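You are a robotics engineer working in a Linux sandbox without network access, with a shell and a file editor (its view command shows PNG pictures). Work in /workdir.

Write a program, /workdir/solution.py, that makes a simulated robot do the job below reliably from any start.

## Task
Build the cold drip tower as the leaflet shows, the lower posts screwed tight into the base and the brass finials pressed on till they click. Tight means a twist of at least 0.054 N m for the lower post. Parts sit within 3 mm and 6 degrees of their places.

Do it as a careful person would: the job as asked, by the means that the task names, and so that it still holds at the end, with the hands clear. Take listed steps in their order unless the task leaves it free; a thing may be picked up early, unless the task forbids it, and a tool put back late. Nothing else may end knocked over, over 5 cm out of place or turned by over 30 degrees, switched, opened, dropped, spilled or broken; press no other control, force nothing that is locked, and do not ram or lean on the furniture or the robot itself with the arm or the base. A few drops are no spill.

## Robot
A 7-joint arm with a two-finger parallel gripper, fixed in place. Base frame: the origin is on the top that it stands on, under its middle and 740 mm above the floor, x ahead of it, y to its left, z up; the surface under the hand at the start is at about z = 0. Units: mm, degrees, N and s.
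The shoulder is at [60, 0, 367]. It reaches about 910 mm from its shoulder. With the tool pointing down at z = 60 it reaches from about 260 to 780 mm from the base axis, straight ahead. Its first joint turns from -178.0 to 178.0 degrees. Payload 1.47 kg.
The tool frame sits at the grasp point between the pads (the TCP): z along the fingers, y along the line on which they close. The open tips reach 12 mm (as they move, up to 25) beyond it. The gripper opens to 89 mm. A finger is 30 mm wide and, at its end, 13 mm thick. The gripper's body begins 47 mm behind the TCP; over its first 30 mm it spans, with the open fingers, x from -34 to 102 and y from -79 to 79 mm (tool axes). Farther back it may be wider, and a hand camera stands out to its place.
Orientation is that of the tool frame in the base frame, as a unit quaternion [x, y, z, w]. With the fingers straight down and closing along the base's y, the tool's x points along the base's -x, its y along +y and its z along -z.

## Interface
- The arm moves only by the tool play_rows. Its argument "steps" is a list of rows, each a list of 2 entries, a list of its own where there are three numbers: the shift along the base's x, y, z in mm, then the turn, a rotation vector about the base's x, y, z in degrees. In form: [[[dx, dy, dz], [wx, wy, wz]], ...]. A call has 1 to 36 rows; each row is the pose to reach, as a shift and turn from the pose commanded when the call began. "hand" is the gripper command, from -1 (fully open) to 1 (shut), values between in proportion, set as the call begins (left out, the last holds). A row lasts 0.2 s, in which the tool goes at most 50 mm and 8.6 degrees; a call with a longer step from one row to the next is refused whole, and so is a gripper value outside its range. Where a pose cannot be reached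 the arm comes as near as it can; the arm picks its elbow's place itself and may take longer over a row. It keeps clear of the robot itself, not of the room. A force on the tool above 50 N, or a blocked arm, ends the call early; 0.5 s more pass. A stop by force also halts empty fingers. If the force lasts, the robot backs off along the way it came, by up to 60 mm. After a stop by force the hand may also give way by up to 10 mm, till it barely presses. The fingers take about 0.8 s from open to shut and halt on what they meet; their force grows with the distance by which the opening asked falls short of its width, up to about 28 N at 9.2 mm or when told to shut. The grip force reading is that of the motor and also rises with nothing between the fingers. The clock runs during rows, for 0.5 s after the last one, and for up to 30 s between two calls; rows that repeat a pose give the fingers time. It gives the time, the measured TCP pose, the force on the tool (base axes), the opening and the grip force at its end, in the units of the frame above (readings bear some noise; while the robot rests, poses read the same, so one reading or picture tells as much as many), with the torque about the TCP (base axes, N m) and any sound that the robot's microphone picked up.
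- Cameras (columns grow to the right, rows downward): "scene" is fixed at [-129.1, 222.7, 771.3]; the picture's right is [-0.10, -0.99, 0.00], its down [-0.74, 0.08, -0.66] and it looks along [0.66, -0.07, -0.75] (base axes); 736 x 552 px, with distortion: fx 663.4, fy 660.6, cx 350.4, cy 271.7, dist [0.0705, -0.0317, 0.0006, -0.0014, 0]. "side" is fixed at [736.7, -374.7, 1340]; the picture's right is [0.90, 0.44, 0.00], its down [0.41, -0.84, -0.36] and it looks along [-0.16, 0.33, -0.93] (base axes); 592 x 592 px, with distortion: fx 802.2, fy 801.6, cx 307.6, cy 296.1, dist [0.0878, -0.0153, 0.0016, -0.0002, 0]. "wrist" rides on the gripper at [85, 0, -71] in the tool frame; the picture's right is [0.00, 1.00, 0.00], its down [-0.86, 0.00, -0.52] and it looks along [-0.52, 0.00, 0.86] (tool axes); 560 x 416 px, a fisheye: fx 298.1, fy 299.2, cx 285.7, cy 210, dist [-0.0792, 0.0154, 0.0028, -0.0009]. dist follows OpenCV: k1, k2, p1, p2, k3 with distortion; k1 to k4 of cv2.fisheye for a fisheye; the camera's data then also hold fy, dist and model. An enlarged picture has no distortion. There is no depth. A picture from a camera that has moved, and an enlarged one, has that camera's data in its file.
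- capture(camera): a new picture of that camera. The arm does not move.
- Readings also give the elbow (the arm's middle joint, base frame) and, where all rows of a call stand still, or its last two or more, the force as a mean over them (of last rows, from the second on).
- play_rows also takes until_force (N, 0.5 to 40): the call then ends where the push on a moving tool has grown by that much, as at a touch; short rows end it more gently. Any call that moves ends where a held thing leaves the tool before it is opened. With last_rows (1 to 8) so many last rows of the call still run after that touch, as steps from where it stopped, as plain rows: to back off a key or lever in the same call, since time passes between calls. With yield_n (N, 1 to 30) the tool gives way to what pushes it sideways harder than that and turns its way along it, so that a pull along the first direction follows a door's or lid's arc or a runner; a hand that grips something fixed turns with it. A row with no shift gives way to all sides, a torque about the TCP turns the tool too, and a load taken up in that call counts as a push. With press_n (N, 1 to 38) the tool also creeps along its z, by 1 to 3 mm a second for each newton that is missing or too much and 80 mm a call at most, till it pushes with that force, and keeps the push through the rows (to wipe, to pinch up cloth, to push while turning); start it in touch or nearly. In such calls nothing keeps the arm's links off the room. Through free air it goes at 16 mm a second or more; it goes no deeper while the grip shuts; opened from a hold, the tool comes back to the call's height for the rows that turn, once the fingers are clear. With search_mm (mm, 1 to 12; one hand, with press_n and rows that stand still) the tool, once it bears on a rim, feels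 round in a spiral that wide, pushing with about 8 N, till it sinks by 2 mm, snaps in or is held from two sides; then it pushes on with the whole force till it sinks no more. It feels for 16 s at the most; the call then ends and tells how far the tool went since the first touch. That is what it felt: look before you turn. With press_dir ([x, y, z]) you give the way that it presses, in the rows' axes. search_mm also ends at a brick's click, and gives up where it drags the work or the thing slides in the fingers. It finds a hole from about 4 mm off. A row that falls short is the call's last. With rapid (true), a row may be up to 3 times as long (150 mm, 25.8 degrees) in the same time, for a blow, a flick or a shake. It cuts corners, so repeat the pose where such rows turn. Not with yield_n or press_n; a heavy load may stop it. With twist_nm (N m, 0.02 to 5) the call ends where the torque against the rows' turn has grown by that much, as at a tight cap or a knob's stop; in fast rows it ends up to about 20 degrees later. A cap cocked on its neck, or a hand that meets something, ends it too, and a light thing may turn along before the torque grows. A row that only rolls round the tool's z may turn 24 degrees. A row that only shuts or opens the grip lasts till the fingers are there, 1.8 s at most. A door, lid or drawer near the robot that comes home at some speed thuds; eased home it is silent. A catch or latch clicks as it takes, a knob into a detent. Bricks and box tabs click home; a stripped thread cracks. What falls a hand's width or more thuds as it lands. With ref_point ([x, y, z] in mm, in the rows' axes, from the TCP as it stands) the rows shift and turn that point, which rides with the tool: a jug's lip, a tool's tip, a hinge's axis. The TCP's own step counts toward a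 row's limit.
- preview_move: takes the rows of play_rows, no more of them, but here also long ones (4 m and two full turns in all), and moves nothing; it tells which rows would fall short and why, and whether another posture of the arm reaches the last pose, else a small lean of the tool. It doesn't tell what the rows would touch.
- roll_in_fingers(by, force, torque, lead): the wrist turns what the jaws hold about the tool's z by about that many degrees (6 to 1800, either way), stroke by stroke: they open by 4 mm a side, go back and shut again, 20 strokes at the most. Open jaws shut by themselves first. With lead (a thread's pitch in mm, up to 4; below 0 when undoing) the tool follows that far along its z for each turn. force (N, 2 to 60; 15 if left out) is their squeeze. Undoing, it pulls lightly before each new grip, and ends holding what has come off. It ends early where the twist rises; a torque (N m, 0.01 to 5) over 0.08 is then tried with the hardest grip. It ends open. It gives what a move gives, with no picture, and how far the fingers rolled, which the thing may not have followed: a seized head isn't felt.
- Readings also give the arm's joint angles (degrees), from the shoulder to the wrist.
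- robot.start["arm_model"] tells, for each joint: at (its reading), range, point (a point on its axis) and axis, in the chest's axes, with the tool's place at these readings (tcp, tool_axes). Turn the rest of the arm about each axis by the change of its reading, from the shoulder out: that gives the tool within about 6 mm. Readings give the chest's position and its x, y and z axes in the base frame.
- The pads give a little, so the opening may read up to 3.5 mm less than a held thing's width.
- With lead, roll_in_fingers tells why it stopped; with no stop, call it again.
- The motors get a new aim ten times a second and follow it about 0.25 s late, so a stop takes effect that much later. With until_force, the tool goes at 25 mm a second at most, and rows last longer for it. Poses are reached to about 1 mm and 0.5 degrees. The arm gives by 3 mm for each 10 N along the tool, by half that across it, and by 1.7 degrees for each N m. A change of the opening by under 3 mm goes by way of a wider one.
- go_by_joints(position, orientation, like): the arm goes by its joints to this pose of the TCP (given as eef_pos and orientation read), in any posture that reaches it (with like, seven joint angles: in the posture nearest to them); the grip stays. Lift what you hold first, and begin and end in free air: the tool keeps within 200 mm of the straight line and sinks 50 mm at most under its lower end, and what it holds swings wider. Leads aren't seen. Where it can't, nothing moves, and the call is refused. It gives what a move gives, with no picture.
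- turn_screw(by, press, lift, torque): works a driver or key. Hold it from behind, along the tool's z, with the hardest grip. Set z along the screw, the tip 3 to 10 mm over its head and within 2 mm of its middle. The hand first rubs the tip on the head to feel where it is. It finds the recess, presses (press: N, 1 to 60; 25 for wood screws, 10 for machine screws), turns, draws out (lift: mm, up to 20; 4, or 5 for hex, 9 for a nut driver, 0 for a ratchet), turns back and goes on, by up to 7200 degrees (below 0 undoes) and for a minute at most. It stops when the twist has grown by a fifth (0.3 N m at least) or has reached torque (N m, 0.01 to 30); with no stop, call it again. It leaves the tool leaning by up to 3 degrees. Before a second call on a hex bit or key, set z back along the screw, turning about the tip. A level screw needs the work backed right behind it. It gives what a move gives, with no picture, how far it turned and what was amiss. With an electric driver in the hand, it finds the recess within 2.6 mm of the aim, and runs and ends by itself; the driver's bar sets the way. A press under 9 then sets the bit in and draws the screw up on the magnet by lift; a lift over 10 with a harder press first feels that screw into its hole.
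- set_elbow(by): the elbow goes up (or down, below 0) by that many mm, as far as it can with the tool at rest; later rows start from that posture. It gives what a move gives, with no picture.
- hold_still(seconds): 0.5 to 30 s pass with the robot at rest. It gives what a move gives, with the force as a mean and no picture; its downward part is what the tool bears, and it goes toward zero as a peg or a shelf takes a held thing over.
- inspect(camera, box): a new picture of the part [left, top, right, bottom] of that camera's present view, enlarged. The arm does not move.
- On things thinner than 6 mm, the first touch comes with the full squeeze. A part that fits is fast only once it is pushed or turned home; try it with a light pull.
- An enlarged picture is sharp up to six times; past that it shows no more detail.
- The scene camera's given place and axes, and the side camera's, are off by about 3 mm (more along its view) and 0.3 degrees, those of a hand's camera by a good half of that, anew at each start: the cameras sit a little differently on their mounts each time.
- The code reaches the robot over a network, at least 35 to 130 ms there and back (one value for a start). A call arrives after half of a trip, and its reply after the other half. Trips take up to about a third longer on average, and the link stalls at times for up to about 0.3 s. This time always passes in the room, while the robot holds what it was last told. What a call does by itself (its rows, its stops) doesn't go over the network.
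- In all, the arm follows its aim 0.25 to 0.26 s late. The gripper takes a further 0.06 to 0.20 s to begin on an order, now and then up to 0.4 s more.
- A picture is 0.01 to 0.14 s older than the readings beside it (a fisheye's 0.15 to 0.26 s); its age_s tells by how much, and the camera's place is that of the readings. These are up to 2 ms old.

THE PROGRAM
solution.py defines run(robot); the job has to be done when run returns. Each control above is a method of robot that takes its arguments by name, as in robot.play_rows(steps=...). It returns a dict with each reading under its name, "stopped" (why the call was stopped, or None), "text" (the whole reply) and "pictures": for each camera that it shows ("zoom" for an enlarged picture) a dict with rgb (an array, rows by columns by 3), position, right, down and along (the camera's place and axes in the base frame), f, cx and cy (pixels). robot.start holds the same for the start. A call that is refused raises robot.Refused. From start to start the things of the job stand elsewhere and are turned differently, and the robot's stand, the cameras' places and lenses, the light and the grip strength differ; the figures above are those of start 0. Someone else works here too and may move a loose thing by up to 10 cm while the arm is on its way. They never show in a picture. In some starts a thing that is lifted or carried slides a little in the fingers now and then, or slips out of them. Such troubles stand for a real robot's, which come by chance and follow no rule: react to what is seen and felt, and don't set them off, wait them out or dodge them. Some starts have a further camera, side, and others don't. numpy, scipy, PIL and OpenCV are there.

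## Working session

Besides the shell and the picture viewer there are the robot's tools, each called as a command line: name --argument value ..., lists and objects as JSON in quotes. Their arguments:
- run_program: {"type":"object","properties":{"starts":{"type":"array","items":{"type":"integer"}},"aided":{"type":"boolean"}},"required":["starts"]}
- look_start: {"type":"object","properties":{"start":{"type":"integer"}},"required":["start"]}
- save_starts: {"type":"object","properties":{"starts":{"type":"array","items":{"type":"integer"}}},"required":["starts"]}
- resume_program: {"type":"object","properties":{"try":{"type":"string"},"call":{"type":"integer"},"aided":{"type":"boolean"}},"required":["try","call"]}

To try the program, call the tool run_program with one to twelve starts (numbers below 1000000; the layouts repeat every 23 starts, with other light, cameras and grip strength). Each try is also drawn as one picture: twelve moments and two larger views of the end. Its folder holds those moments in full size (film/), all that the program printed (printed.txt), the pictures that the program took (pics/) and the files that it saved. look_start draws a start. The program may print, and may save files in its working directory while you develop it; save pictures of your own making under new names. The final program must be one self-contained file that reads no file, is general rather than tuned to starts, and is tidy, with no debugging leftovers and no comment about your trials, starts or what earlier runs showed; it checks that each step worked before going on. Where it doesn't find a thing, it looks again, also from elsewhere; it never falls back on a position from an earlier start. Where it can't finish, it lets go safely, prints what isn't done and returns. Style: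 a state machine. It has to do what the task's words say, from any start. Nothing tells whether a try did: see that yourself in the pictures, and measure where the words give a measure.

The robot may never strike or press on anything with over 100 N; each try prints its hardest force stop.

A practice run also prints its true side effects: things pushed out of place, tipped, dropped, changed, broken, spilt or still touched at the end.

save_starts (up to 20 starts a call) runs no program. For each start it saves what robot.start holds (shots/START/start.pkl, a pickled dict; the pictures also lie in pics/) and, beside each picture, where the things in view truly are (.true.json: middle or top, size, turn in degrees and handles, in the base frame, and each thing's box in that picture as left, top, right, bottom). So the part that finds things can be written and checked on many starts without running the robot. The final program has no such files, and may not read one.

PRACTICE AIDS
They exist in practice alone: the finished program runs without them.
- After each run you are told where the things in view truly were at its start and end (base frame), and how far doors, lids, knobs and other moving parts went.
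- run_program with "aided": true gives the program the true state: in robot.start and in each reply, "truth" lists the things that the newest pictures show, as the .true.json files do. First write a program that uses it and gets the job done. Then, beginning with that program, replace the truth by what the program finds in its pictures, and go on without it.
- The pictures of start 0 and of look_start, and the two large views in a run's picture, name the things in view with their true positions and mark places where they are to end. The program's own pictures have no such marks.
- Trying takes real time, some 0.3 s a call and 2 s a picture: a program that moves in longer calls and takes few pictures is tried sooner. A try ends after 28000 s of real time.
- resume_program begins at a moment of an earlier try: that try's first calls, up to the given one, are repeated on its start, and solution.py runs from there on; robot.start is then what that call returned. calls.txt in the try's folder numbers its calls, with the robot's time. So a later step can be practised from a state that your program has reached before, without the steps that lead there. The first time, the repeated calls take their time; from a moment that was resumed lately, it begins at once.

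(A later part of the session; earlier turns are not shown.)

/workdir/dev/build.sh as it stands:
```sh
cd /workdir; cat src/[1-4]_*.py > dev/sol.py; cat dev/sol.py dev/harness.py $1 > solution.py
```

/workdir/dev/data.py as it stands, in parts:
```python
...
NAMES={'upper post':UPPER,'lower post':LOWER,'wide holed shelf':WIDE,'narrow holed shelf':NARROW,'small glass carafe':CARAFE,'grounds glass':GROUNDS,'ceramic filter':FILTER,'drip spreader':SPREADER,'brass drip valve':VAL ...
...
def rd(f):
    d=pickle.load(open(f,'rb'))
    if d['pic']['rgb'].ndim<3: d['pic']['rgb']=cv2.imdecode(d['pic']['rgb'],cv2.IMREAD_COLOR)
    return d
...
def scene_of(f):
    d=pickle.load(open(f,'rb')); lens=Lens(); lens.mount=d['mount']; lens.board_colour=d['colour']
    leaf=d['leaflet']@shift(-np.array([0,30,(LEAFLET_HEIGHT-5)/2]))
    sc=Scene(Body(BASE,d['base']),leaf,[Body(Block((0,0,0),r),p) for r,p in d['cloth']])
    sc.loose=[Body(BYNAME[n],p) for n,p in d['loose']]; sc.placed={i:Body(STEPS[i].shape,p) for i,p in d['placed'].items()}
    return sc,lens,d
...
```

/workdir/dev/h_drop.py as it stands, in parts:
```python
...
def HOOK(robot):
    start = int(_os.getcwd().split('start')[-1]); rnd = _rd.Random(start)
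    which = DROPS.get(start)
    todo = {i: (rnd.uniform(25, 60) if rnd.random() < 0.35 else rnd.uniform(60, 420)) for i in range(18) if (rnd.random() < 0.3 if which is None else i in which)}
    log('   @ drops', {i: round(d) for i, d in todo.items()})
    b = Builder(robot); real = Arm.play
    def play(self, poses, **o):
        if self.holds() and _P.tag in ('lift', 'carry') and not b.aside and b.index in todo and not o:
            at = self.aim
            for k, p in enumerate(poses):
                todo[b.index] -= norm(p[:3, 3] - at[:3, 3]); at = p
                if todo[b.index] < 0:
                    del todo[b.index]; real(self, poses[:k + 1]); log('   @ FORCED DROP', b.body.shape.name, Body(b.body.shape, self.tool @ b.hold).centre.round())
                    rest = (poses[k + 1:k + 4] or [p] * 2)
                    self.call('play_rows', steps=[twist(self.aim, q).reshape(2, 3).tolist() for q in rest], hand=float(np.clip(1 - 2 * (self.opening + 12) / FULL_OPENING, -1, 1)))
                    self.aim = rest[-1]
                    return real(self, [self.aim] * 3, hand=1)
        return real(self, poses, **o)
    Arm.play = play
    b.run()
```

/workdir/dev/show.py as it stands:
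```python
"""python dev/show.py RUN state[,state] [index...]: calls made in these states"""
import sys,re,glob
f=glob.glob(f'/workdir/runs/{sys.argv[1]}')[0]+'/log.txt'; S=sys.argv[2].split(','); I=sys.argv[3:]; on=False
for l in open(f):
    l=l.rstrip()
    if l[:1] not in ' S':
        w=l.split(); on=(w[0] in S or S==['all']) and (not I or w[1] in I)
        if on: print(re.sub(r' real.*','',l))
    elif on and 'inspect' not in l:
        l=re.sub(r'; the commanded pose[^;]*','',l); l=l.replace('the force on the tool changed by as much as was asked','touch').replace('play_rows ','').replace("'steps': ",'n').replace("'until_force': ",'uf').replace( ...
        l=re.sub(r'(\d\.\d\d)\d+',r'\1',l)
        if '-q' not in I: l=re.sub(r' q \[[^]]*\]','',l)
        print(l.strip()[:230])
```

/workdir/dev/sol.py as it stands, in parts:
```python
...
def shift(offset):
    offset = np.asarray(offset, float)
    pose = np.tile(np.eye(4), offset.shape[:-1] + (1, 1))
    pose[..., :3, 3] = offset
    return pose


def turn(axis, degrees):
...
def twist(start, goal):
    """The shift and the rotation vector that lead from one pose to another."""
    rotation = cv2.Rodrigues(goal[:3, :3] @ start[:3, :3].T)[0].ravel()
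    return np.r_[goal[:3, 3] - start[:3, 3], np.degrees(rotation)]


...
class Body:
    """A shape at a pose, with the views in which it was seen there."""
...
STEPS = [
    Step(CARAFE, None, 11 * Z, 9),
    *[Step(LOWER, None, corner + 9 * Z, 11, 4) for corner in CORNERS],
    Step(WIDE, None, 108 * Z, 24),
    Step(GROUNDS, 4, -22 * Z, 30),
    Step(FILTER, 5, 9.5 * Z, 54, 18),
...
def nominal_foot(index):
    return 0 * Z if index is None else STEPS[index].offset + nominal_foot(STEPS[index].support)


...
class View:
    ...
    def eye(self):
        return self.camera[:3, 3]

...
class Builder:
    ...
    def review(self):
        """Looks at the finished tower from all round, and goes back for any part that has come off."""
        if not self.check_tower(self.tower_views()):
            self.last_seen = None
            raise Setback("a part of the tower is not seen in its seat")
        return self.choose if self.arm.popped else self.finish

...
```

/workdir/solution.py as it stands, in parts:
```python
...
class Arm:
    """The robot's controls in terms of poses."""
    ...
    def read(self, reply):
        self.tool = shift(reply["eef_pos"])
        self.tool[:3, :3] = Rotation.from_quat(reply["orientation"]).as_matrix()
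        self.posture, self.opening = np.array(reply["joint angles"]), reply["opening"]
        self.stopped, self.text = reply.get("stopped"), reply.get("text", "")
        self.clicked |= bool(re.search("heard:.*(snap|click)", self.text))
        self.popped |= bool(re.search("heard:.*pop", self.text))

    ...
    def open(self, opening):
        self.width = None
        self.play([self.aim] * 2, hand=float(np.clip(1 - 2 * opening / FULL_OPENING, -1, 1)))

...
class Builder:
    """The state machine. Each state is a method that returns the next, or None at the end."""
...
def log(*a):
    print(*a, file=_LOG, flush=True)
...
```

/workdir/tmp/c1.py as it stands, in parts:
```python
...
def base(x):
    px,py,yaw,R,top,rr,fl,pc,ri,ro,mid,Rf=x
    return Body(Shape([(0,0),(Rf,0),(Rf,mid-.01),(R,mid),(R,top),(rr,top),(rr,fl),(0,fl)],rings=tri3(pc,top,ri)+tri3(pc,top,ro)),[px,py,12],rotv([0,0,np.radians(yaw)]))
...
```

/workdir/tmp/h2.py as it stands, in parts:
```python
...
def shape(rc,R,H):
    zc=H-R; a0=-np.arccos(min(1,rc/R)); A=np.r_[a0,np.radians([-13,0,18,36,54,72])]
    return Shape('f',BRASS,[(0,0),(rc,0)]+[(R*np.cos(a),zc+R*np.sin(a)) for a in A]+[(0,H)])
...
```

```bash
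cd /workdir; python dev/show.py 037_start54 all 14 None | cut -c1-190 | head -70; grep -E "leant|heard" runs/037*/log.txt | cut -c1-220
```

```text
choose None False
search None False
4 1330 go_by_joints {} [406.9,-528.1,211.3] o 26.6 F [0.1,0.0,-0.4]
5 1332 {n2,hand: -1.0} [406.2,-528.0,211.2] o 88.7 F [-0.1,0.0,-0.2]
8 1336 go_by_joints {} [439.6,-617.2,236.6] o 88.7 F [0.1,-0.5,-0.6]
11 1339 go_by_joints {} [541.9,-564.7,242.4] o 88.7 F [0.1,0.3,0.1]
@ found [(water glass,[512.0,-426.0,54.0],0),(lid,[704.0,-385.0,26.0],0),(valve,[638.0,-467.0,34.0],0),(finial,[500.0,-624.0,12.0],0)] missing [] mount [ 0.07  0.48  1.3  -0.16  0.2  -0.05] 
choose None False
make_way 14 finial
@ plan finial [ 500. -624.   12.] T0 lean 15 hold [-13.   3.  35.] cost 9.9 cpu 30.7
approach 14 finial
14 1372 {n2,hand: 0.38} [542.0,-564.7,242.3] o 26.9 F [-0.9,-0.5,-0.1]
15 1373 go_by_joints {} [470.4,-608.4,132.1] o 26.9 F [0.0,0.2,0.1]
@ still_there finial True 0.63 [ 0.  -0.1  0.  -0.  -0.   0. ] [ 500.3 -624.4   12.5]
18 1377 {n6} [489.3,-621.4,65.2] o 26.9 F [0.3,0.8,-0.6]
@ still_there finial True 0.60 [ 0.3 -0.  -0.4 -0.   0.   0. ] [ 500.7 -624.4   12.1]
grasp 14 finial
21 1381 {n7,uf5} [496.0,-629.0,37.8] o 26.9 F [0.4,0.0,-0.5]
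22 1383 {n4,hand: 1} [497.1,-629.0,37.7] o 17.8 F [0.4,-0.4,-0.3]
lift 14 finial
23 1384 {n4} [496.5,-628.7,55.5] o 17.8 F [-0.7,0.1,0.3]
24 1386 {n8} [560.6,-565.4,73.0] o 17.8 F [0.6,0.2,-0.1]
25 1388 {n6} [558.9,-566.2,142.4] o 17.8 F [0.6,0.7,0.9]
carry 14 finial
26 1396 {n15} [294.5,-520.4,103.1] o 17.8 F [-0.1,-0.2,-1.1]
27 1398 {n11} [244.5,-336.3,82.4] o 17.8 F [0.2,0.7,-1.3]
@ find_held finial 0.90 [ 0.6  0.7  0.5 -0.   0.2 -0. ] 0.0s
set_down 14 finial
30 1401 {n2} [245.5,-335.1,79.0] o 17.8 F [-0.1,-1.1,0.0]
31 1404 {n15,uf2} [244.6,-335.8,49.8] o 17.8 F [-0.5,-0.3,-0.3] row 14: touch
32 1406 {n2,hand: 0.39} [244.6,-335.8,49.7] o 26.4 F [0.2,0.1,-0.3]
33 1408 {n5} [235.1,-334.3,78.1] o 26.4 F [-0.4,0.2,0.1]
34 1409 {n6} [212.6,-331.5,145.1] o 26.4 F [-0.1,0.3,0.0]
search 14 finial
35 1412 go_by_joints {} [141.2,-303.1,333.6] o 26.4 F [0.2,-0.5,0.9]
36 1414 {n2,hand: -1.0} [141.2,-303.1,333.3] o 88.8 F [0.1,0.6,0.5]
39 1419 go_by_joints {} [182.2,-382.3,340.2] o 88.8 F [-1.5,-0.3,0.3]
42 1422 go_by_joints {} [281.6,-305.8,347.9] o 88.8 F [-0.2,-0.2,-0.4]
@ found [(water glass,[512.0,-426.0,54.0],0),(lid,[704.0,-385.0,26.0],0),(valve,[638.0,-467.0,34.0],0),(finial,[244.0,-330.0,24.0],0)] missing [] mount [ 0.07  0.48  1.3  -0.16  0.2  -0.05] 
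choose 14 finial
@ plan finial [ 244. -330.   24.] T0 lean 0 hold [ 0. -0. 30.] cost 1.7 cpu 1.0
approach 14 finial
45 1426 {n2,hand: 0.29} [281.8,-306.6,348.6] o 31.1 F [0.0,-0.2,-0.5]
46 1429 go_by_joints {} [244.5,-330.1,349.3] o 31.1 F [-0.4,-0.5,0.1]
47 1430 go_by_joints {} [244.1,-329.7,141.6] o 31.1 F [0.3,0.2,0.0]
@ still_there finial True 0.52 [ 0.1  0.   0.   0.  -0.   0. ] [ 244.5 -329.6   23.7]
50 1434 {n6} [244.3,-329.8,71.7] o 31.1 F [-0.3,0.1,-0.2]
@ still_there finial True 0.64 [ 0.3  0.1 -0.2 -0.  -0.1  0. ] [ 244.8 -329.6   23.5]
grasp 14 finial
53 1438 {n7,uf5} [245.3,-330.4,41.1] o 31.1 F [0.2,0.0,0.5]
54 1440 {n4,hand: 1} [245.2,-330.4,41.3] o 17.6 F [1.0,0.7,-0.3]
lift 14 finial
55 1441 {n4} [244.1,-329.2,58.3] o 17.6 F [-0.3,0.3,-0.4]
56 1443 {n8} [237.0,-241.4,76.8] o 17.6 F [-0.1,-0.7,-0.1]
57 1445 {n5} [237.5,-241.3,135.2] o 17.6 F [0.4,0.7,0.0]
carry 14 finial
58 1451 {n13} [277.3,-349.5,323.8] o 17.6 F [-0.5,-0.9,-0.6]
59 1453 {n9} [413.2,-422.7,278.0] o 17.6 F [0.5,-0.6,-0.7]
@ find_held finial 0.97 [-0.   0.6 -0.  -0.   0.   0. ] 0.1s
seat 14 finial
62 1456 {n4} [411.8,-423.2,260.6] o 17.6 F [0.4,-0.4,-0.1]
63 1459 {n8,uf4} [412.0,-423.8,245.8] o 17.6 F [-0.2,-0.1,0.0] heard: snap ; row 8: touch
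press 14 finial
release 14 finial
64 1460 {n2,hand: 0.40} [411.9,-423.8,245.8] o 26.6 F [-0.6,-0.5,0.1]
65 1462 {n5} [412.1,-423.7,275.9] o 26.6 F [0.2,-0.5,0.1]
66 1464 {n6} [412.5,-422.5,346.2] o 26.6 F [-1.0,0.0,0.0]
verify 14 finial
@ is_seated finial True 0.87 [-1.2 -1.1  0.4 -0.2 -0.1  0. ] [ 410.2 -423.3  227.5]
choose 14 finial
   63 1459 play_rows {'steps': 8, 'until_force': 4} [412.0, -423.8, 245.8] o 17.6 F [-0.2, -0.1, 0.0] q [-47, 20, -4, 105, 1, 55, 9] heard: snap ; stopped in row 8: the force on the tool changed by as much as was asked; 
```

```bash
cd /workdir; export OMP_NUM_THREADS=1; cat > dev/final.py <<'E'
"""python dev/final.py RUNGLOB: true offsets from the nominal places at the last look"""
import sys; sys.path.insert(0,'/workdir/dev')
from data import *
INV={v.name:k for k,v in NAMES.items()}; A=[]
for r in sorted(glob.glob('/workdir/runs/'+sys.argv[1])):
    F=sorted(glob.glob(r+'/*review.pkl'),key=num)
    if not F: continue
    sc,_,_=scene_of(sorted(glob.glob(r+'/*scene.dat'),key=num)[0]); a=round(twist(np.eye(4),sc.base.pose)[5]/45)*45; B=turn(Z,a)@shift([540,20.6,12])
    T=[t for f in F for t in rd(f)['truth'] or []]; out=[]; row=[]
    for i,s in enumerate(STEPS):
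        c=Body(s.shape,B@shift(nominal_foot(i))).centre
        t=min([t for t in T if t['name']==INV[s.shape.name]],key=lambda t:norm(t['centre']-c),default=None)
        d=np.array(t['centre'])-c if t else np.full(3,np.nan)
        row.append(norm(d[:2]) if norm(d)<20 else np.nan); 
        if t and norm(d)<20 and (norm(d[:2])>1.8 or t['tilt']>1): out.append('%s %.1f T%d'%(s.shape.name[:5],norm(d[:2]),t['tilt']))
    A.append(row); print(r[-7:],out)
print(np.nanmax(A,0).round(1)); print(np.nanmean(A,0).round(1))
E
python dev/final.py '03[167]*' 2>/dev/null; cat start0/pics/000_scene.json | head -30; ls shots/0 shots/0/pics; cat shots/0/pics/*scene*.true.json | head -c 1500
```

```text
start36 ['groun 1.9 T0', 'filte 2.3 T0', 'sprea 2.7 T0']
start37 []
start38 ['sprea 1.9 T0']
start39 []
start40 []
start41 []
start42 ['filte 2.4 T0']
start43 ['valve 2.0 T0', 'lid 2.4 T0']
start44 []
start45 []
start46 []
start47 ['filte 1.8 T0', 'sprea 2.4 T0']
start51 []
start53 []
start55 []
start57 []
start58 []
start60 ['lid 1.8 T0']
start54 []
[1.2 0.6 0.9 0.7 1.3 1.9 2.4 2.7 1.3 1.4 1.4 1.2 1.3 1.4 0.9 2.  1.8 2.4]
[0.7 0.5 0.6 0.5 0.7 1.1 1.1 1.3 0.7 0.8 0.7 0.6 0.7 0.8 0.6 1.  1.  1.1]
{"position": [-129.1, 222.7, 771.3], "right": [-0.1025, -0.9947, 0.0], "down": [-0.7436, 0.0766, -0.6642], "along": [0.6607, -0.0681, -0.7476], "f": 663.4, "cx": 350.4, "cy": 271.7, "fy": 660.6, "dist": [0.0705, -0.0317, 0.0006, -0.0014, 0], "model": "radial", "age_s": 0.121}shots/0:
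pics
start.pkl

shots/0/pics:
000_scene.json
000_scene.png
000_scene.true.json
000_side.json
000_side.png
000_side.true.json
000_wrist.json
000_wrist.png
000_wrist.true.json
{"time_s": 0.0, "things": [{"name": "upper post", "centre": [575.0, 193.0, 62.0], "size": [15.0, 15.0, 100.0], "yaw": 0.0, "tilt": 0, "foot_top_z": [12.0, 112.0], "box": [320, 212, 331, 263]}, {"name": "upper post", "centre": [625.0, 193.0, 62.0], "size": [15.0, 15.0, 100.0], "yaw": 0.0, "tilt": 0, "foot_top_z": [12.0, 112.0], "box": [317, 189, 328, 239]}, {"name": "upper post", "centre": [675.0, 193.0, 62.0], "size": [15.0, 15.0, 100.0], "yaw": 0.0, "tilt": 0, "foot_top_z": [12.0, 112.0], "box": [316, 168, 326, 217]}, {"name": "wide holed shelf", "centre": [250.0, 11.0, 30.0], "size": [142.0, 142.0, 8.0], "yaw": 0.0, "tilt": 0, "foot_top_z": [26.0, 34.0], "box": [436, 380, 555, 489]}, {"name": "narrow holed shelf", "centre": [830.0, 11.0, 30.0], "size": [142.0, 142.0, 8.0], "yaw": 0.0, "tilt": 0, "foot_top_z": [26.0, 34.0], "box": [376, 118, 455, 170]}, {"name": "small glass carafe", "centre": [376.0, 5.0, 46.0], "size": [56.0, 56.0, 68.0], "yaw": 178.0, "tilt": 0, "foot_top_z": [12.0, 80.0], "box": [454, 310, 500, 371]}, {"name": "grounds glass", "centre": [390.0, 83.0, 46.0], "size": [54.0, 54.0, 63.0], "yaw": 0.0, "tilt": 0, "foot_top_z": [14.0, 77.0], "box": [398, 307, 441, 361]}, {"name": "ceramic filter", "centre": [296.0, 122.0, 34.0], "size": [39.0, 39.0, 44.0], "yaw": 108.0, "tilt": 0, "foot_top_z": [12.0, 56.0], "box": [383, 392, 414, 427]}, {"name": "drip spreader", "centre": [244.0, 205.0, 23.0], "size": [54.0, 54.0, 21.0], "yaw": 118.0, "tilt": 0, "foot_top_z": 
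```

```bash
cd /workdir; python - <<'E'
s=open('dev/h_drop.py').read()
import re
s=re.sub(r'DROPS = .*','DROPS = {61: [11, 15, 16], 62: [15, 16, 17], 63: [11, 16, 12], 64: [15, 6, 16], 65: [11, 13, 15], 66: [16, 8, 5], 67: [4, 15, 10], 68: [11, 16, 7], 82: [2, 14, 16], 77: [9, 11, 15]}\nPOPS = {62: 17, 66: 15, 67: 17}',s)
s=s.replace("    Arm.play = play\n","""    Arm.play = play
    verify = Builder.verify
    def popping(self):
        r = verify(self)
        if POPS.get(start) == self.index: del POPS[start]; self.arm.popped = True; log('   @ FORCED POP')
        return r
    popping.__name__ = 'verify'; Builder.verify = popping
""")
open('dev/h_drop.py','w').write(s)
E
sh dev/build.sh dev/h_drop.py; python -c "import ast;ast.parse(open('solution.py').read())"
```

```text
(no output)
```

run_program --starts '[61,62,63,64,65,66,67,68,77,82]' --aided true

```text
start 61: the program ran to its end; ended at 1351 s after 514 calls; force stops 0; side effects: none; picture: runs/038_start61/film.png
truly, at the start (base frame, mm): upper post middle [575.0, 193.0, 62.0], turned 0.0 degrees; upper post middle [625.0, 193.0, 62.0], turned 0.0 degrees; upper post middle [675.0, 193.0, 62.0], turned 0.0 degrees; wide holed shelf middle [250.0, 11.0, 30.0], turned 0.0 degrees; narrow holed shelf middle [830.0, 11.0, 30.0], turned 0.0 degrees; small glass carafe middle [413.0, -63.0, 46.0], turned 170.0 degrees; grounds glass middle [515.0, 300.0, 27.0], turned -4.0 degrees; ceramic filter middle [162.0, 172.0, 34.0], turned 80.0 degrees; drip spreader middle [307.0, 230.0, 23.0], turned 157.0 degrees; brass drip valve middle [657.0, 286.0, 23.0], turned 134.0 degrees; water glass middle [690.0, 83.0, 55.0], turned 0.0 degrees; walnut tower lid middle [836.0, 162.0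, 27.0], turned -14.0 degrees; lower post middle [405.0, 193.0, 76.0], turned 0.0 degrees; brass finial middle [666.0, -72.0, 24.0], turned 128.0 degrees; lower post middle [455.0, 193.0, 76.0], turned 0.0 degrees; brass finial middle [260.0, 120.0, 24.0], turned -117.0 degrees
truly, at the end (base frame, mm): upper post middle [540.0, 79.0, 178.0], turned 0.0 degrees; upper post middle [489.0, -9.0, 178.0], turned -15.0 degrees; upper post middle [590.0, -8.0, 178.0], turned 15.0 degrees; wide holed shelf middle [540.0, 21.0, 124.0], turned 0.0 degrees; narrow holed shelf middle [539.0, 21.0, 212.0], turned 0.0 degrees; small glass carafe middle [540.0, 21.0, 57.0], turned 168.0 degrees; grounds glass middle [540.0, 20.0, 130.0], turned 22.0 degrees; ceramic filter middle [539.0, 20.0, 130.0], turned 49.0 degrees; drip spreader middle [540.0, 21.0, 166.0], turned 143.0 degrees; brass drip valve middle [687.0, 358.0, 25.0], turned 166.0 degrees; water glass middle [690.0, 83.0, 55.0], turned 0.0 degrees; walnut tower lid middle [836.0, 162.0, 27.0], turned -14.0 degrees; lower post middle [590.0, -9.0, 83.0], turned -6.0 degrees; brass finial middle [590.0, -8.0, 229.0], turned 169.0 degrees; lower post middle [489.0, -9.0, 83.0], turned 26.0 degrees; brass finial middle [540.0, 79.0, 229.0], turned -140.0 degrees
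Setback in approach: the carafe is not where it was seen
Setback in carry: the part left the fingers
Setback in approach: the finial is not where it was seen
Setback in carry: the part left the fingers
Setback in make_way: the valve cannot be gripped
Setback in make_way: the valve cannot be gripped
Setback in make_way: the valve cannot be gripped
Not done: valve, water glass, lid
sim 1351 real 2872 cpu 413

start 62: the program ran to its end; ended at 1488 s after 624 calls; force stops 0; side effects: none; picture: runs/038_start62/film.png
truly, at the start (base frame, mm): upper post middle [575.0, 193.0, 62.0], turned 0.0 degrees; upper post middle [625.0, 193.0, 62.0], turned 0.0 degrees; upper post middle [675.0, 193.0, 62.0], turned 0.0 degrees; wide holed shelf middle [250.0, 11.0, 30.0], turned 0.0 degrees; narrow holed shelf middle [830.0, 11.0, 30.0], turned 0.0 degrees; small glass carafe middle [390.0, -12.0, 46.0], turned 0.0 degrees; grounds glass middle [365.0, 61.0, 43.0], turned -122.0 degrees; ceramic filter middle [355.0, 186.0, 34.0], turned -101.0 degrees; drip spreader middle [201.0, 219.0, 23.0], turned 151.0 degrees; brass drip valve middle [748.0, 150.0, 35.0], turned -167.0 degrees; water glass middle [681.0, 58.0, 55.0], turned 97.0 degrees; walnut tower lid middle [843.0, 220.0, 27.0], turned -89.0 degrees; lower post middle [405.0, 193.0, 76.0], turned 0.0 degrees; brass finial middle [262.0, 166.0, 24.0], turned -5.0 degrees; lower post middle [455.0, 193.0, 76.0], turned 0.0 degrees; brass finial middle [632.0, -87.0, 12.0], turned 40.0 degrees
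truly, at the end (base frame, mm): upper post middle [540.0, 79.0, 178.0], turned 1.0 degrees; upper post middle [490.0, -8.0, 178.0], turned -16.0 degrees; upper post middle [591.0, -8.0, 178.0], turned 15.0 degrees; wide holed shelf middle [541.0, 20.0, 124.0], turned 0.0 degrees; narrow holed shelf middle [540.0, 21.0, 212.0], turned 120.0 degrees; small glass carafe middle [541.0, 21.0, 57.0], turned 14.0 degrees; grounds glass middle [541.0, 20.0, 130.0], turned -121.0 degrees; ceramic filter middle [540.0, 19.0, 130.0], turned -146.0 degrees; drip spreader middle [541.0, 19.0, 166.0], turned 121.0 degrees; brass drip valve middle [540.0, 21.0, 209.0], turned 167.0 degrees; water glass middle [540.0, 20.0, 261.0], turned 112.0 degrees; walnut tower lid middle [541.0, 20.0, 312.0], turned -167.0 degrees; lower post middle [590.0, -8.0, 83.0], turned -28.0 degrees; brass finial middle [540.0, 79.0, 229.0], turned -49.0 degrees; lower post middle [490.0, -8.0, 83.0], turned 18.0 degrees; brass finial middle [591.0, -8.0, 229.0], turned 70.0 degrees
Setback in approach: the carafe is not where it was seen
Setback in carry: the part left the fingers
Setback in carry: the part left the fingers
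Setback in carry: the part left the fingers
The tower is built.
sim 1488 real 3242 cpu 422

start 63: the program ran to its end; ended at 1583 s after 618 calls; force stops 0; side effects: none; picture: runs/038_start63/film.png
truly, at the start (base frame, mm): upper post middle [543.0, -270.0, 62.0], turned -45.0 degrees; upper post middle [578.0, -305.0, 62.0], turned -45.0 degrees; upper post middle [614.0, -341.0, 62.0], turned -45.0 degrees; wide holed shelf middle [185.0, -169.0, 30.0], turned -45.0 degrees; narrow holed shelf middle [595.0, -579.0, 30.0], turned -45.0 degrees; small glass carafe middle [290.0, -274.0, 46.0], turned 43.0 degrees; grounds glass middle [509.0, -111.0, 28.0], turned 134.0 degrees; ceramic filter middle [433.0, -95.0, 34.0], turned 155.0 degrees; drip spreader middle [260.0, 30.0, 23.0], turned 151.0 degrees; brass drip valve middle [423.0, -486.0, 26.0], turned -89.0 degrees; water glass middle [740.0, -525.0, 55.0], turned 68.0 degrees; walnut tower lid middle [636.0, -245.0, 15.0], turned 147.0 degrees; lower post middle [423.0, -150.0, 76.0], turned -45.0 degrees; brass finial middle [567.0, -365.0, 24.0], turned -25.0 degrees; lower post middle [458.0, -185.0, 76.0], turned -45.0 degrees; brass finial middle [320.0, -153.0, 24.0], turned -21.0 degrees
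truly, at the end (base frame, mm): upper post middle [437.0, -326.0, 178.0], turned -45.0 degrees; upper post middle [341.0, -352.0, 178.0], turned -64.0 degrees; upper post middle [411.0, -423.0, 178.0], turned -90.0 degrees; wide holed shelf middle [397.0, -368.0, 124.0], turned -45.0 degrees; narrow holed shelf middle [396.0, -367.0, 212.0], turned -165.0 degrees; small glass carafe middle [397.0, -367.0, 57.0], turned 43.0 degrees; grounds glass middle [397.0, -368.0, 130.0], turned 112.0 degrees; ceramic filter middle [398.0, -368.0, 130.0], turned 130.0 degrees; drip spreader middle [398.0, -368.0, 166.0], turned 106.0 degrees; brass drip valve middle [395.0, -367.0, 209.0], turned 38.0 degrees; water glass middle [395.0, -367.0, 261.0], turned 99.0 degrees; walnut tower lid middle [395.0, -368.0, 312.0], turned 102.0 degrees; lower post middle [412.0, -423.0, 83.0], turned -43.0 degrees; brass finial middle [437.0, -326.0, 229.0], turned 1.0 degrees; lower post middle [341.0, -352.0, 83.0], turned -41.0 degrees; brass finial middle [411.0, -423.0, 229.0], turned -148.0 degrees
Setback in carry: the part left the fingers
Setback in carry: the part left the fingers
Setback in lift: the part left the fingers
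The tower is built.
sim 1583 real 3480 cpu 579

start 64: the program ran to its end; ended at 702 s after 245 calls; force stops 0; side effects: none; picture: runs/038_start64/film.png
truly, at the start (base frame, mm): upper post middle [575.0, 193.0, 62.0], turned 0.0 degrees; upper post middle [625.0, 193.0, 62.0], turned 0.0 degrees; upper post middle [675.0, 193.0, 62.0], turned 0.0 degrees; wide holed shelf middle [250.0, 11.0, 30.0], turned 0.0 degrees; narrow holed shelf middle [830.0, 11.0, 30.0], turned 0.0 degrees; small glass carafe middle [374.0, -61.0, 46.0], turned -22.0 degrees; grounds glass middle [393.0, 44.0, 43.0], turned 108.0 degrees; ceramic filter middle [340.0, 202.0, 34.0], turned -164.0 degrees; drip spreader middle [246.0, 206.0, 23.0], turned 45.0 degrees; brass drip valve middle [569.0, 283.0, 14.0], turned -34.0 degrees; water glass middle [690.0, 34.0, 55.0], turned 122.0 degrees; walnut tower lid middle [775.0, 139.0, 27.0], turned 133.0 degrees; lower post middle [405.0, 193.0, 76.0], turned 0.0 degrees; brass finial middle [296.0, -88.0, 12.0], turned 127.0 degrees; lower post middle [455.0, 193.0, 76.0], turned 0.0 degrees; brass finial middle [710.0, -98.0, 12.0], turned 140.0 degrees
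truly, at the end (base frame, mm): upper post middle [575.0, 193.0, 62.0], turned 0.0 degrees; upper post middle [625.0, 193.0, 62.0], turned 0.0 degrees; upper post middle [675.0, 193.0, 62.0], turned 0.0 degrees; wide holed shelf middle [540.0, 21.0, 124.0], turned 0.0 degrees; narrow holed shelf middle [830.0, 11.0, 30.0], turned 0.0 degrees; small glass carafe middle [540.0, 21.0, 57.0], turned -37.0 degrees; grounds glass middle [540.0, 21.0, 130.0], turned 151.0 degrees; ceramic filter middle [435.0, 132.0, 25.0], turned -142.0 degrees; drip spreader middle [246.0, 206.0, 23.0], turned 45.0 degrees; brass drip valve middle [569.0, 283.0, 14.0], turned -34.0 degrees; water glass middle [690.0, 34.0, 55.0], turned 122.0 degrees; walnut tower lid middle [775.0, 139.0, 27.0], turned 133.0 degrees; lower post middle [590.0, -8.0, 83.0], turned 2.0 degrees; brass finial middle [296.0, -88.0, 12.0], turned 127.0 degrees; lower post middle [490.0, -9.0, 83.0], turned 17.0 degrees; brass finial middle [710.0, -98.0, 12.0], turned 140.0 degrees
Setback in carry: the part left the fingers
ted(fallen_in, round_tower, scene.obstacles())
                   ~~~~~~~~~~~~^~~~~~~~~~~~~~~~~~~~~~~~~~~~~~~~~~~~~~~~~~~~~~~~~~~~~~
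TypeError: can't multiply sequence by non-int of type 'numpy.bool'

sim 702 real 1558 cpu 145

start 65: the program ran to its end; ended at 1200 s after 458 calls; force stops 0; side effects: none; picture: runs/038_start65/film.png
truly, at the start (base frame, mm): upper post middle [543.0, -270.0, 62.0], turned -45.0 degrees; upper post middle [578.0, -305.0, 62.0], turned -45.0 degrees; upper post middle [614.0, -341.0, 62.0], turned -45.0 degrees; wide holed shelf middle [185.0, -169.0, 30.0], turned -45.0 degrees; narrow holed shelf middle [595.0, -579.0, 30.0], turned -45.0 degrees; small glass carafe middle [283.0, -288.0, 46.0], turned 163.0 degrees; grounds glass middle [334.0, -217.0, 46.0], turned -45.0 degrees; ceramic filter middle [332.0, -64.0, 34.0], turned -101.0 degrees; drip spreader middle [268.0, 13.0, 23.0], turned 105.0 degrees; brass drip valve middle [476.0, -493.0, 36.0], turned -45.0 degrees; water glass middle [586.0, -408.0, 55.0], turned 146.0 degrees; walnut tower lid middle [741.0, -423.0, 27.0], turned -140.0 degrees; lower post middle [423.0, -150.0, 76.0], turned -45.0 degrees; brass finial middle [599.0, -227.0, 12.0], turned -168.0 degrees; lower post middle [458.0, -185.0, 76.0], turned -45.0 degrees; brass finial middle [331.0, -151.0, 24.0], turned -130.0 degrees
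truly, at the end (base frame, mm): upper post middle [437.0, -326.0, 178.0], turned -45.0 degrees; upper post middle [340.0, -352.0, 178.0], turned -60.0 degrees; upper post middle [411.0, -423.0, 178.0], turned -29.0 degrees; wide holed shelf middle [397.0, -367.0, 124.0], turned -45.0 degrees; narrow holed shelf middle [396.0, -367.0, 212.0], turned -45.0 degrees; small glass carafe middle [396.0, -367.0, 57.0], turned 148.0 degrees; grounds glass middle [397.0, -367.0, 130.0], turned -60.0 degrees; ceramic filter middle [397.0, -367.0, 130.0], turned -128.0 degrees; drip spreader middle [396.0, -367.0, 166.0], turned 59.0 degrees; brass drip valve middle [476.0, -493.0, 36.0], turned -45.0 degrees; water glass middle [329.0, -84.0, 41.0], turned -12.0 degrees; walnut tower lid middle [741.0, -423.0, 27.0], turned -140.0 degrees; lower post middle [411.0, -423.0, 83.0], turned -44.0 degrees; brass finial middle [554.0, -281.0, 21.0], turned 147.0 degrees; lower post middle [340.0, -351.0, 83.0], turned -27.0 degrees; brass finial middle [437.0, -326.0, 229.0], turned -160.0 degrees
Setback in carry: the part left the fingers
Setback in carry: the part left the fingers
Setback in make_way: the finial cannot be gripped
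Setback in make_way: the finial cannot be gripped
Setback in make_way: the finial cannot be gripped
Not done: finial, valve, water glass, lid
sim 1200 real 2601 cpu 355

start 66: the program ran to its end; ended at 1318 s after 514 calls; force stops 0; side effects: dt finial2 on the floor; picture: runs/038_start66/film.png
truly, at the start (base frame, mm): upper post middle [575.0, 193.0, 62.0], turned 0.0 degrees; upper post middle [625.0, 193.0, 62.0], turned 0.0 degrees; upper post middle [675.0, 193.0, 62.0], turned 0.0 degrees; wide holed shelf middle [250.0, 11.0, 30.0], turned 0.0 degrees; narrow holed shelf middle [830.0, 11.0, 30.0], turned 0.0 degrees; small glass carafe middle [383.0, -55.0, 46.0], turned 156.0 degrees; grounds glass middle [674.0, -76.0, 44.0], turned -37.0 degrees; ceramic filter middle [376.0, 263.0, 27.0], turned 2.0 degrees; drip spreader middle [223.0, 248.0, 21.0], turned -112.0 degrees; brass drip valve middle [758.0, 202.0, 35.0], turned -57.0 degrees; water glass middle [647.0, 257.0, 43.0], turned 82.0 degrees; walnut tower lid middle [857.0, 216.0, 27.0], turned 143.0 degrees; lower post middle [405.0, 193.0, 76.0], turned 0.0 degrees; brass finial middle [705.0, 155.0, 24.0], turned -120.0 degrees; lower post middle [455.0, 193.0, 76.0], turned 0.0 degrees; brass finial middle [377.0, 146.0, 24.0], turned -26.0 degrees
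truly, at the end (base frame, mm): upper post middle [450.0, -21.0, 71.0], turned -113.0 degrees; upper post middle [420.0, 91.0, 19.0], turned 161.0 degrees; upper post middle [400.0, -108.0, 57.0], turned -123.0 degrees; wide holed shelf middle [540.0, 21.0, 124.0], turned 0.0 degrees; narrow holed shelf middle [387.0, -41.0, 48.0], turned 124.0 degrees; small glass carafe middle [540.0, 21.0, 57.0], turned 152.0 degrees; grounds glass middle [541.0, 21.0, 130.0], turned -14.0 degrees; ceramic filter middle [540.0, 22.0, 130.0], turned 3.0 degrees; drip spreader middle [541.0, 21.0, 166.0], turned -160.0 degrees; brass drip valve middle [383.0, -37.0, 35.0], turned -27.0 degrees; water glass middle [647.0, 257.0, 43.0], turned 82.0 degrees; walnut tower lid middle [857.0, 216.0, 27.0], turned 143.0 degrees; lower post middle [590.0, -8.0, 83.0], turned 2.0 degrees; lower post middle [490.0, -8.0, 83.0], turned 17.0 degrees; brass finial middle [329.0, -52.0, 21.0], turned -83.0 degrees; lower post middle [540.0, 79.0, 83.0], turned 2.0 degrees
Setback in lift: the part left the fingers
Setback in lift: the part left the fingers
Setback in press: the finial does not click
ted(fallen_in, round_tower, scene.obstacles())
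                   ~~~~~~~~~~~~^~~~~~~~~~~~~~~~~~~~~~~~~~~~~~~~~~~~~~~~~~~~~~~~~~~~~~
TypeError: can't multiply sequence by non-int of type 'numpy.bool'

sim 1318 real 2892 cpu 430

start 67: the program ran to its end; ended at 1184 s after 483 calls; force stops 0; side effects: dt valve on the floor; picture: runs/038_start67/film.png
truly, at the start (base frame, mm): upper post middle [575.0, 193.0, 62.0], turned 0.0 degrees; upper post middle [625.0, 193.0, 62.0], turned 0.0 degrees; upper post middle [675.0, 193.0, 62.0], turned 0.0 degrees; wide holed shelf middle [250.0, 11.0, 30.0], turned 0.0 degrees; narrow holed shelf middle [830.0, 11.0, 30.0], turned 0.0 degrees; small glass carafe middle [361.0, -22.0, 46.0], turned 0.0 degrees; grounds glass middle [330.0, 132.0, 44.0], turned -73.0 degrees; ceramic filter middle [218.0, 235.0, 34.0], turned 120.0 degrees; drip spreader middle [310.0, 241.0, 23.0], turned 97.0 degrees; brass drip valve middle [659.0, -38.0, 35.0], turned 106.0 degrees; water glass middle [638.0, 287.0, 43.0], turned -157.0 degrees; walnut tower lid middle [865.0, 184.0, 27.0], turned -94.0 degrees; lower post middle [405.0, 193.0, 76.0], turned 0.0 degrees; brass finial middle [766.0, 108.0, 24.0], turned -70.0 degrees; lower post middle [455.0, 193.0, 76.0], turned 0.0 degrees; brass finial middle [428.0, 112.0, 24.0], turned -57.0 degrees
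truly, at the end (base frame, mm): upper post middle [539.0, 79.0, 178.0], turned -1.0 degrees; upper post middle [490.0, -9.0, 178.0], turned -15.0 degrees; upper post middle [590.0, -8.0, 178.0], turned -50.0 degrees; wide holed shelf middle [540.0, 21.0, 124.0], turned 0.0 degrees; narrow holed shelf middle [540.0, 20.0, 212.0], turned 120.0 degrees; small glass carafe middle [539.0, 20.0, 57.0], turned 15.0 degrees; grounds glass middle [540.0, 20.0, 130.0], turned -101.0 degrees; ceramic filter middle [540.0, 19.0, 130.0], turned 93.0 degrees; drip spreader middle [540.0, 20.0, 166.0], turned 53.0 degrees; brass drip valve middle [906.0, -392.0, -725.0], turned 75.0 degrees; water glass middle [638.0, 287.0, 43.0], turned -157.0 degrees; walnut tower lid middle [865.0, 184.0, 27.0], turned -94.0 degrees; lower post middle [590.0, -8.0, 83.0], turned 2.0 degrees; brass finial middle [590.0, -8.0, 229.0], turned -58.0 degrees; lower post middle [489.0, -9.0, 83.0], turned 18.0 degrees; brass finial middle [539.0, 79.0, 229.0], turned -60.0 degrees
Setback in lift: the part left the fingers
Setback in carry: the part left the fingers
Setback in carry: the part left the fingers
ted(fallen_in, round_tower, scene.obstacles())
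                   ~~~~~~~~~~~~^~~~~~~~~~~~~~~~~~~~~~~~~~~~~~~~~~~~~~~~~~~~~~~~~~~~~~
TypeError: can't multiply sequence by non-int of type 'numpy.bool'

sim 1184 real 2530 cpu 348

start 68: the program ran to its end; ended at 2362 s after 1007 calls; force stops 0; side effects: none; picture: runs/038_start68/film.png
truly, at the start (base frame, mm): upper post middle [543.0, -270.0, 62.0], turned -45.0 degrees; upper post middle [578.0, -305.0, 62.0], turned -45.0 degrees; upper post middle [614.0, -341.0, 62.0], turned -45.0 degrees; wide holed shelf middle [185.0, -169.0, 30.0], turned -45.0 degrees; narrow holed shelf middle [595.0, -579.0, 30.0], turned -45.0 degrees; small glass carafe middle [262.0, -305.0, 46.0], turned -4.0 degrees; grounds glass middle [380.0, -203.0, 43.0], turned -138.0 degrees; ceramic filter middle [238.0, -3.0, 34.0], turned 20.0 degrees; drip spreader middle [327.0, -30.0, 23.0], turned 142.0 degrees; brass drip valve middle [675.0, -341.0, 35.0], turned 50.0 degrees; water glass middle [500.0, -449.0, 55.0], turned -125.0 degrees; walnut tower lid middle [680.0, -443.0, 27.0], turned 148.0 degrees; lower post middle [423.0, -150.0, 76.0], turned -45.0 degrees; brass finial middle [421.0, -514.0, 24.0], turned -90.0 degrees; lower post middle [458.0, -185.0, 76.0], turned -45.0 degrees; brass finial middle [422.0, -66.0, 12.0], turned 30.0 degrees
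truly, at the end (base frame, mm): upper post middle [438.0, -326.0, 178.0], turned -36.0 degrees; upper post middle [340.0, -352.0, 178.0], turned -59.0 degrees; upper post middle [412.0, -423.0, 178.0], turned -100.0 degrees; wide holed shelf middle [397.0, -367.0, 124.0], turned -45.0 degrees; narrow holed shelf middle [397.0, -367.0, 212.0], turned 75.0 degrees; small glass carafe middle [397.0, -367.0, 57.0], turned -34.0 degrees; grounds glass middle [397.0, -367.0, 130.0], turned 175.0 degrees; ceramic filter middle [396.0, -367.0, 130.0], turned 4.0 degrees; drip spreader middle [397.0, -368.0, 166.0], turned -15.0 degrees; brass drip valve middle [398.0, -368.0, 209.0], turned 40.0 degrees; water glass middle [398.0, -368.0, 261.0], turned 130.0 degrees; walnut tower lid middle [398.0, -368.0, 312.0], turned 148.0 degrees; lower post middle [412.0, -423.0, 83.0], turned -121.0 degrees; brass finial middle [438.0, -326.0, 229.0], turned -46.0 degrees; lower post middle [438.0, -326.0, 83.0], turned -57.0 degrees; brass finial middle [412.0, -423.0, 229.0], turned -95.0 degrees
Setback in carry: the part left the fingers
Setback in carry: the part left the fingers
Setback in make_way: the narrow shelf cannot be gripped
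Setback in press: the finial does not click
Setback in carry: the finial cannot be brought to its place as it is held
Setback in seat: the finial does not go into its seat
Setback in seat: the finial does not go into its seat
Setback in carry: the part left the fingers
Setback in lift: the part left the fingers
The tower is built.
sim 2362 real 4752 cpu 824

start 77: the program ran to its end; ended at 1588 s after 618 calls; force stops 0; side effects: none; picture: runs/038_start77/film.png
truly, at the start (base frame, mm): upper post middle [543.0, -270.0, 62.0], turned -45.0 degrees; upper post middle [578.0, -305.0, 62.0], turned -45.0 degrees; upper post middle [614.0, -341.0, 62.0], turned -45.0 degrees; wide holed shelf middle [185.0, -169.0, 30.0], turned -45.0 degrees; narrow holed shelf middle [595.0, -579.0, 30.0], turned -45.0 degrees; small glass carafe middle [297.0, -245.0, 46.0], turned -74.0 degrees; grounds glass middle [362.0, 48.0, 27.0], turned 76.0 degrees; ceramic filter middle [392.0, -61.0, 34.0], turned -68.0 degrees; drip spreader middle [257.0, -23.0, 23.0], turned 160.0 degrees; brass drip valve middle [639.0, -467.0, 35.0], turned 25.0 degrees; water glass middle [513.0, -426.0, 55.0], turned 53.0 degrees; walnut tower lid middle [706.0, -385.0, 27.0], turned -64.0 degrees; lower post middle [423.0, -150.0, 76.0], turned -45.0 degrees; brass finial middle [574.0, -235.0, 24.0], turned -58.0 degrees; lower post middle [458.0, -185.0, 76.0], turned -45.0 degrees; brass finial middle [501.0, -624.0, 12.0], turned 59.0 degrees
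truly, at the end (base frame, mm): upper post middle [438.0, -326.0, 178.0], turned -45.0 degrees; upper post middle [412.0, -423.0, 178.0], turned -17.0 degrees; upper post middle [340.0, -352.0, 178.0], turned -62.0 degrees; wide holed shelf middle [396.0, -368.0, 124.0], turned -45.0 degrees; narrow holed shelf middle [396.0, -367.0, 212.0], turned 75.0 degrees; small glass carafe middle [397.0, -368.0, 57.0], turned -89.0 degrees; grounds glass middle [396.0, -368.0, 130.0], turned 37.0 degrees; ceramic filter middle [397.0, -368.0, 130.0], turned -116.0 degrees; drip spreader middle [396.0, -369.0, 166.0], turned 116.0 degrees; brass drip valve middle [397.0, -368.0, 209.0], turned -50.0 degrees; water glass middle [397.0, -368.0, 261.0], turned 8.0 degrees; walnut tower lid middle [397.0, -368.0, 312.0], turned -72.0 degrees; lower post middle [340.0, -352.0, 83.0], turned -42.0 degrees; brass finial middle [438.0, -326.0, 229.0], turned -69.0 degrees; lower post middle [411.0, -423.0, 83.0], turned -43.0 degrees; brass finial middle [412.0, -423.0, 229.0], turned 113.0 degrees
Setback in carry: the part left the fingers
Setback in lift: the part left the fingers
Setback in approach: the finial is not where it was seen
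Setback in lift: the part left the fingers
The tower is built.
sim 1588 real 3226 cpu 490

start 82: the program ran to its end; ended at 1408 s after 538 calls; force stops 0; side effects: none; picture: runs/038_start82/film.png
truly, at the start (base frame, mm): upper post middle [543.0, -270.0, 62.0], turned -45.0 degrees; upper post middle [578.0, -305.0, 62.0], turned -45.0 degrees; upper post middle [614.0, -341.0, 62.0], turned -45.0 degrees; wide holed shelf middle [185.0, -169.0, 30.0], turned -45.0 degrees; narrow holed shelf middle [595.0, -579.0, 30.0], turned -45.0 degrees; small glass carafe middle [267.0, -284.0, 46.0], turned -45.0 degrees; grounds glass middle [303.0, -115.0, 44.0], turned -24.0 degrees; ceramic filter middle [366.0, -159.0, 34.0], turned -132.0 degrees; drip spreader middle [261.0, -22.0, 23.0], turned 139.0 degrees; brass drip valve middle [784.0, -444.0, 35.0], turned -68.0 degrees; water glass middle [419.0, -522.0, 55.0], turned -34.0 degrees; walnut tower lid middle [641.0, -448.0, 27.0], turned 46.0 degrees; lower post middle [423.0, -150.0, 76.0], turned -45.0 degrees; brass finial middle [231.0, 25.0, 12.0], turned 168.0 degrees; lower post middle [458.0, -185.0, 76.0], turned -45.0 degrees; brass finial middle [388.0, -20.0, 12.0], turned -66.0 degrees
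truly, at the end (base frame, mm): upper post middle [437.0, -326.0, 178.0], turned -42.0 degrees; upper post middle [340.0, -352.0, 178.0], turned -60.0 degrees; upper post middle [412.0, -423.0, 178.0], turned -45.0 degrees; wide holed shelf middle [397.0, -368.0, 124.0], turned -45.0 degrees; narrow holed shelf middle [397.0, -367.0, 212.0], turned -45.0 degrees; small glass carafe middle [397.0, -367.0, 57.0], turned -75.0 degrees; grounds glass middle [397.0, -368.0, 130.0], turned -53.0 degrees; ceramic filter middle [397.0, -368.0, 130.0], turned -176.0 degrees; drip spreader middle [397.0, -368.0, 166.0], turned 91.0 degrees; brass drip valve middle [397.0, -367.0, 209.0], turned 173.0 degrees; water glass middle [397.0, -367.0, 261.0], turned -51.0 degrees; walnut tower lid middle [398.0, -368.0, 312.0], turned 70.0 degrees; lower post middle [341.0, -352.0, 83.0], turned -30.0 degrees; brass finial middle [340.0, -352.0, 229.0], turned 124.0 degrees; lower post middle [412.0, -423.0, 83.0], turned -44.0 degrees; brass finial middle [437.0, -326.0, 229.0], turned -34.0 degrees
Setback in lift: the part left the fingers
Setback in carry: the part left the fingers
Setback in carry: the part left the fingers
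The tower is built.
sim 1408 real 2935 cpu 432
```

```bash
cd /workdir; n=$(grep -n "FORCED POP" runs/038_start66/log.txt | cut -d: -f1); tail -n +$n runs/038_start66/log.txt | grep -v inspect | sed -E 's/ q \[[^]]*\]//; s/; the commanded pose[^;]*//; s/the force on the tool changed by as much as was asked/touch/' | cut -c1-170 | head -60
```

```text
   @ FORCED POP
choose 15 valve real 2497
   @ plan finial [540.  79. 228.] T0 lean 0 hold [-0.  0. 29.] cost 1.2 cpu 1.4
approach 12 finial real 2499
   450 1178 play_rows {'steps': 2, 'hand': 0.298087739032621} [519.1, 1.8, 341.7] o 31.5 F [0.4, -0.4, 0.0] 
   451 1180 go_by_joints {} [539.7, 79.0, 346.0] o 31.5 F [-0.1, -0.1, 0.8] 
   @ still_there finial True 0.82 [ 0.3 -0.2  0.3  0.  -0.   0. ] [540.7  78.7 228.6]
   454 1183 play_rows {'steps': 6} [540.6, 78.9, 276.1] o 31.5 F [0.3, 0.0, 0.0] 
   @ still_there finial True 0.85 [ 0.3  0.1  0.6  0.  -0.   0. ] [541.   78.9 229.3]
grasp 12 finial real 2515
   457 1187 play_rows {'steps': 6, 'until_force': 5} [541.3, 79.1, 246.0] o 31.5 F [-0.7, -0.5, 0.1] 
   458 1188 play_rows {'steps': 4, 'hand': 1} [541.3, 79.1, 246.2] o 17.5 F [-0.6, -0.9, 0.7] 
press 12 finial real 2521
   459 1190 play_rows {'steps': 6, 'until_force': 8} [541.7, 79.0, 246.2] o 17.5 F [-0.3, 0.1, 0.3] stopped in row 6: touch
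   460 1193 play_rows {'steps': 7, 'until_force': 14} [543.6, 79.5, 246.3] o 17.5 F [-0.2, -0.3, 1.5] stopped in row 7: touch
   461 1195 play_rows {'steps': 8, 'until_force': 20} [547.9, 80.1, 246.2] o 17.5 F [-2.8, 0.2, 17.5] 
SETBACK press the finial does not click
recover 12 finial real 2541
   @ find_held finial 0.84 [-0.3  0.2 -0.3 -0.1 -0.1 -0. ] 1.8s
lift 12 finial real 2554
   464 1200 play_rows {'steps': 8} [544.2, 79.5, 273.9] o 18.0 F [0.8, -0.1, -3.4] 
carry 12 finial real 2567
   465 1209 play_rows {'steps': 4} [494.8, 79.9, 293.4] o 18.0 F [-0.6, -0.3, -0.9] heard: pop, pop, thud, thud, thud
   466 1212 play_rows {'steps': 12} [360.2, -59.9, 194.7] o 17.6 F [-0.5, -0.2, -0.7] 
   467 1214 play_rows {'steps': 8} [410.4, -59.9, 75.0] o 17.6 F [-0.4, 0.0, -0.6] 
   @ find_held finial 0.94 [ 0.2 -0.9  0.2 -0.  -0.  -0. ] 0.1s
set_down 12 finial real 2639
   470 1217 play_rows {'steps': 2} [410.5, -61.1, 72.2] o 17.6 F [-0.5, -0.1, 2.4] 
   471 1218 play_rows {'steps': 15, 'until_force': 2} [410.1, -61.0, 72.2] o 17.6 F [0.6, 0.6, 2.5] stopped in row 2: touch
   472 1219 play_rows {'steps': 2, 'hand': 0.40157480314960625} [409.9, -60.7, 72.2] o 26.5 F [0.2, -0.2, 0.7] heard: thud
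   473 1220 play_rows {'steps': 5} [409.5, -60.9, 102.3] o 26.5 F [0.3, -0.3, 0.8] heard: thud
   474 1222 play_rows {'steps': 6} [409.1, -60.9, 171.7] o 26.5 F [0.4, -0.2, -0.3] 
search 12 finial real 2660
   475 1226 go_by_joints {} [344.7, -14.3, 333.4] o 26.5 F [-0.4, -0.3, -0.3] 
   476 1228 play_rows {'steps': 2, 'hand': -1.0} [344.8, -14.3, 333.3] o 88.5 F [0.5, 0.7, 0.5] 
   479 1232 go_by_joints {} [432.3, -94.7, 341.6] o 88.8 F [1.1, 0.6, -0.2] 
   482 1235 go_by_joints {} [403.0, 19.8, 333.6] o 88.3 F [0.8, 0.3, 0.7] 
   485 1251 go_by_joints {} [344.5, 42.2, 397.7] o 88.3 F [0.3, -0.2, 0.5] 
   488 1255 go_by_joints {} [317.2, 190.9, 389.6] o 88.3 F [-0.4, -0.3, 0.5] 
   491 1259 go_by_joints {} [512.3, 195.7, 387.9] o 88.3 F [0.5, 1.1, 0.3] 
   494 1262 go_by_joints {} [696.0, 187.8, 380.5] o 88.9 F [-0.8, 0.6, -0.6] 
   497 1265 go_by_joints {} [699.5, 3.6, 377.0] o 88.3 F [0.6, 0.3, -0.2] 
   500 1269 go_by_joints {} [511.7, -9.7, 388.1] o 88.7 F [-0.7, -0.3, 0.4] 
   503 1304 go_by_joints {} [398.4, 20.9, 330.3] o 88.6 F [0.0, 0.3, -0.3] 
   506 1310 go_by_joints {} [527.9, -123.1, 330.2] o 88.6 F [0.8, -0.7, 0.0] 
   509 1313 go_by_joints {} [629.7, 20.7, 317.3] o 88.6 F [0.0, 0.4, -0.6] 
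   512 1317 go_by_joints {} [540.7, 164.0, 330.9] o 88.6 F [0.0, 0.1, -0.2] 
   @ is_seated finial False 0.18 [0. 0. 0. 0. 0. 0.] [540.7  79.1 227.7]
Traceback (most recent call last):
  File "solution.py", line 2157, in run
    try: HOOK(_P)
         ~~~~^^^^
  File "solution.py", line 2194, in HOOK
    b.run()
    ~~~~~^^
  File "solution.py", line 1658, in run
    state = state()
  File "solution.py", line 2148, in f
    try: r = fn(self)
             ~~^^^^^^
```

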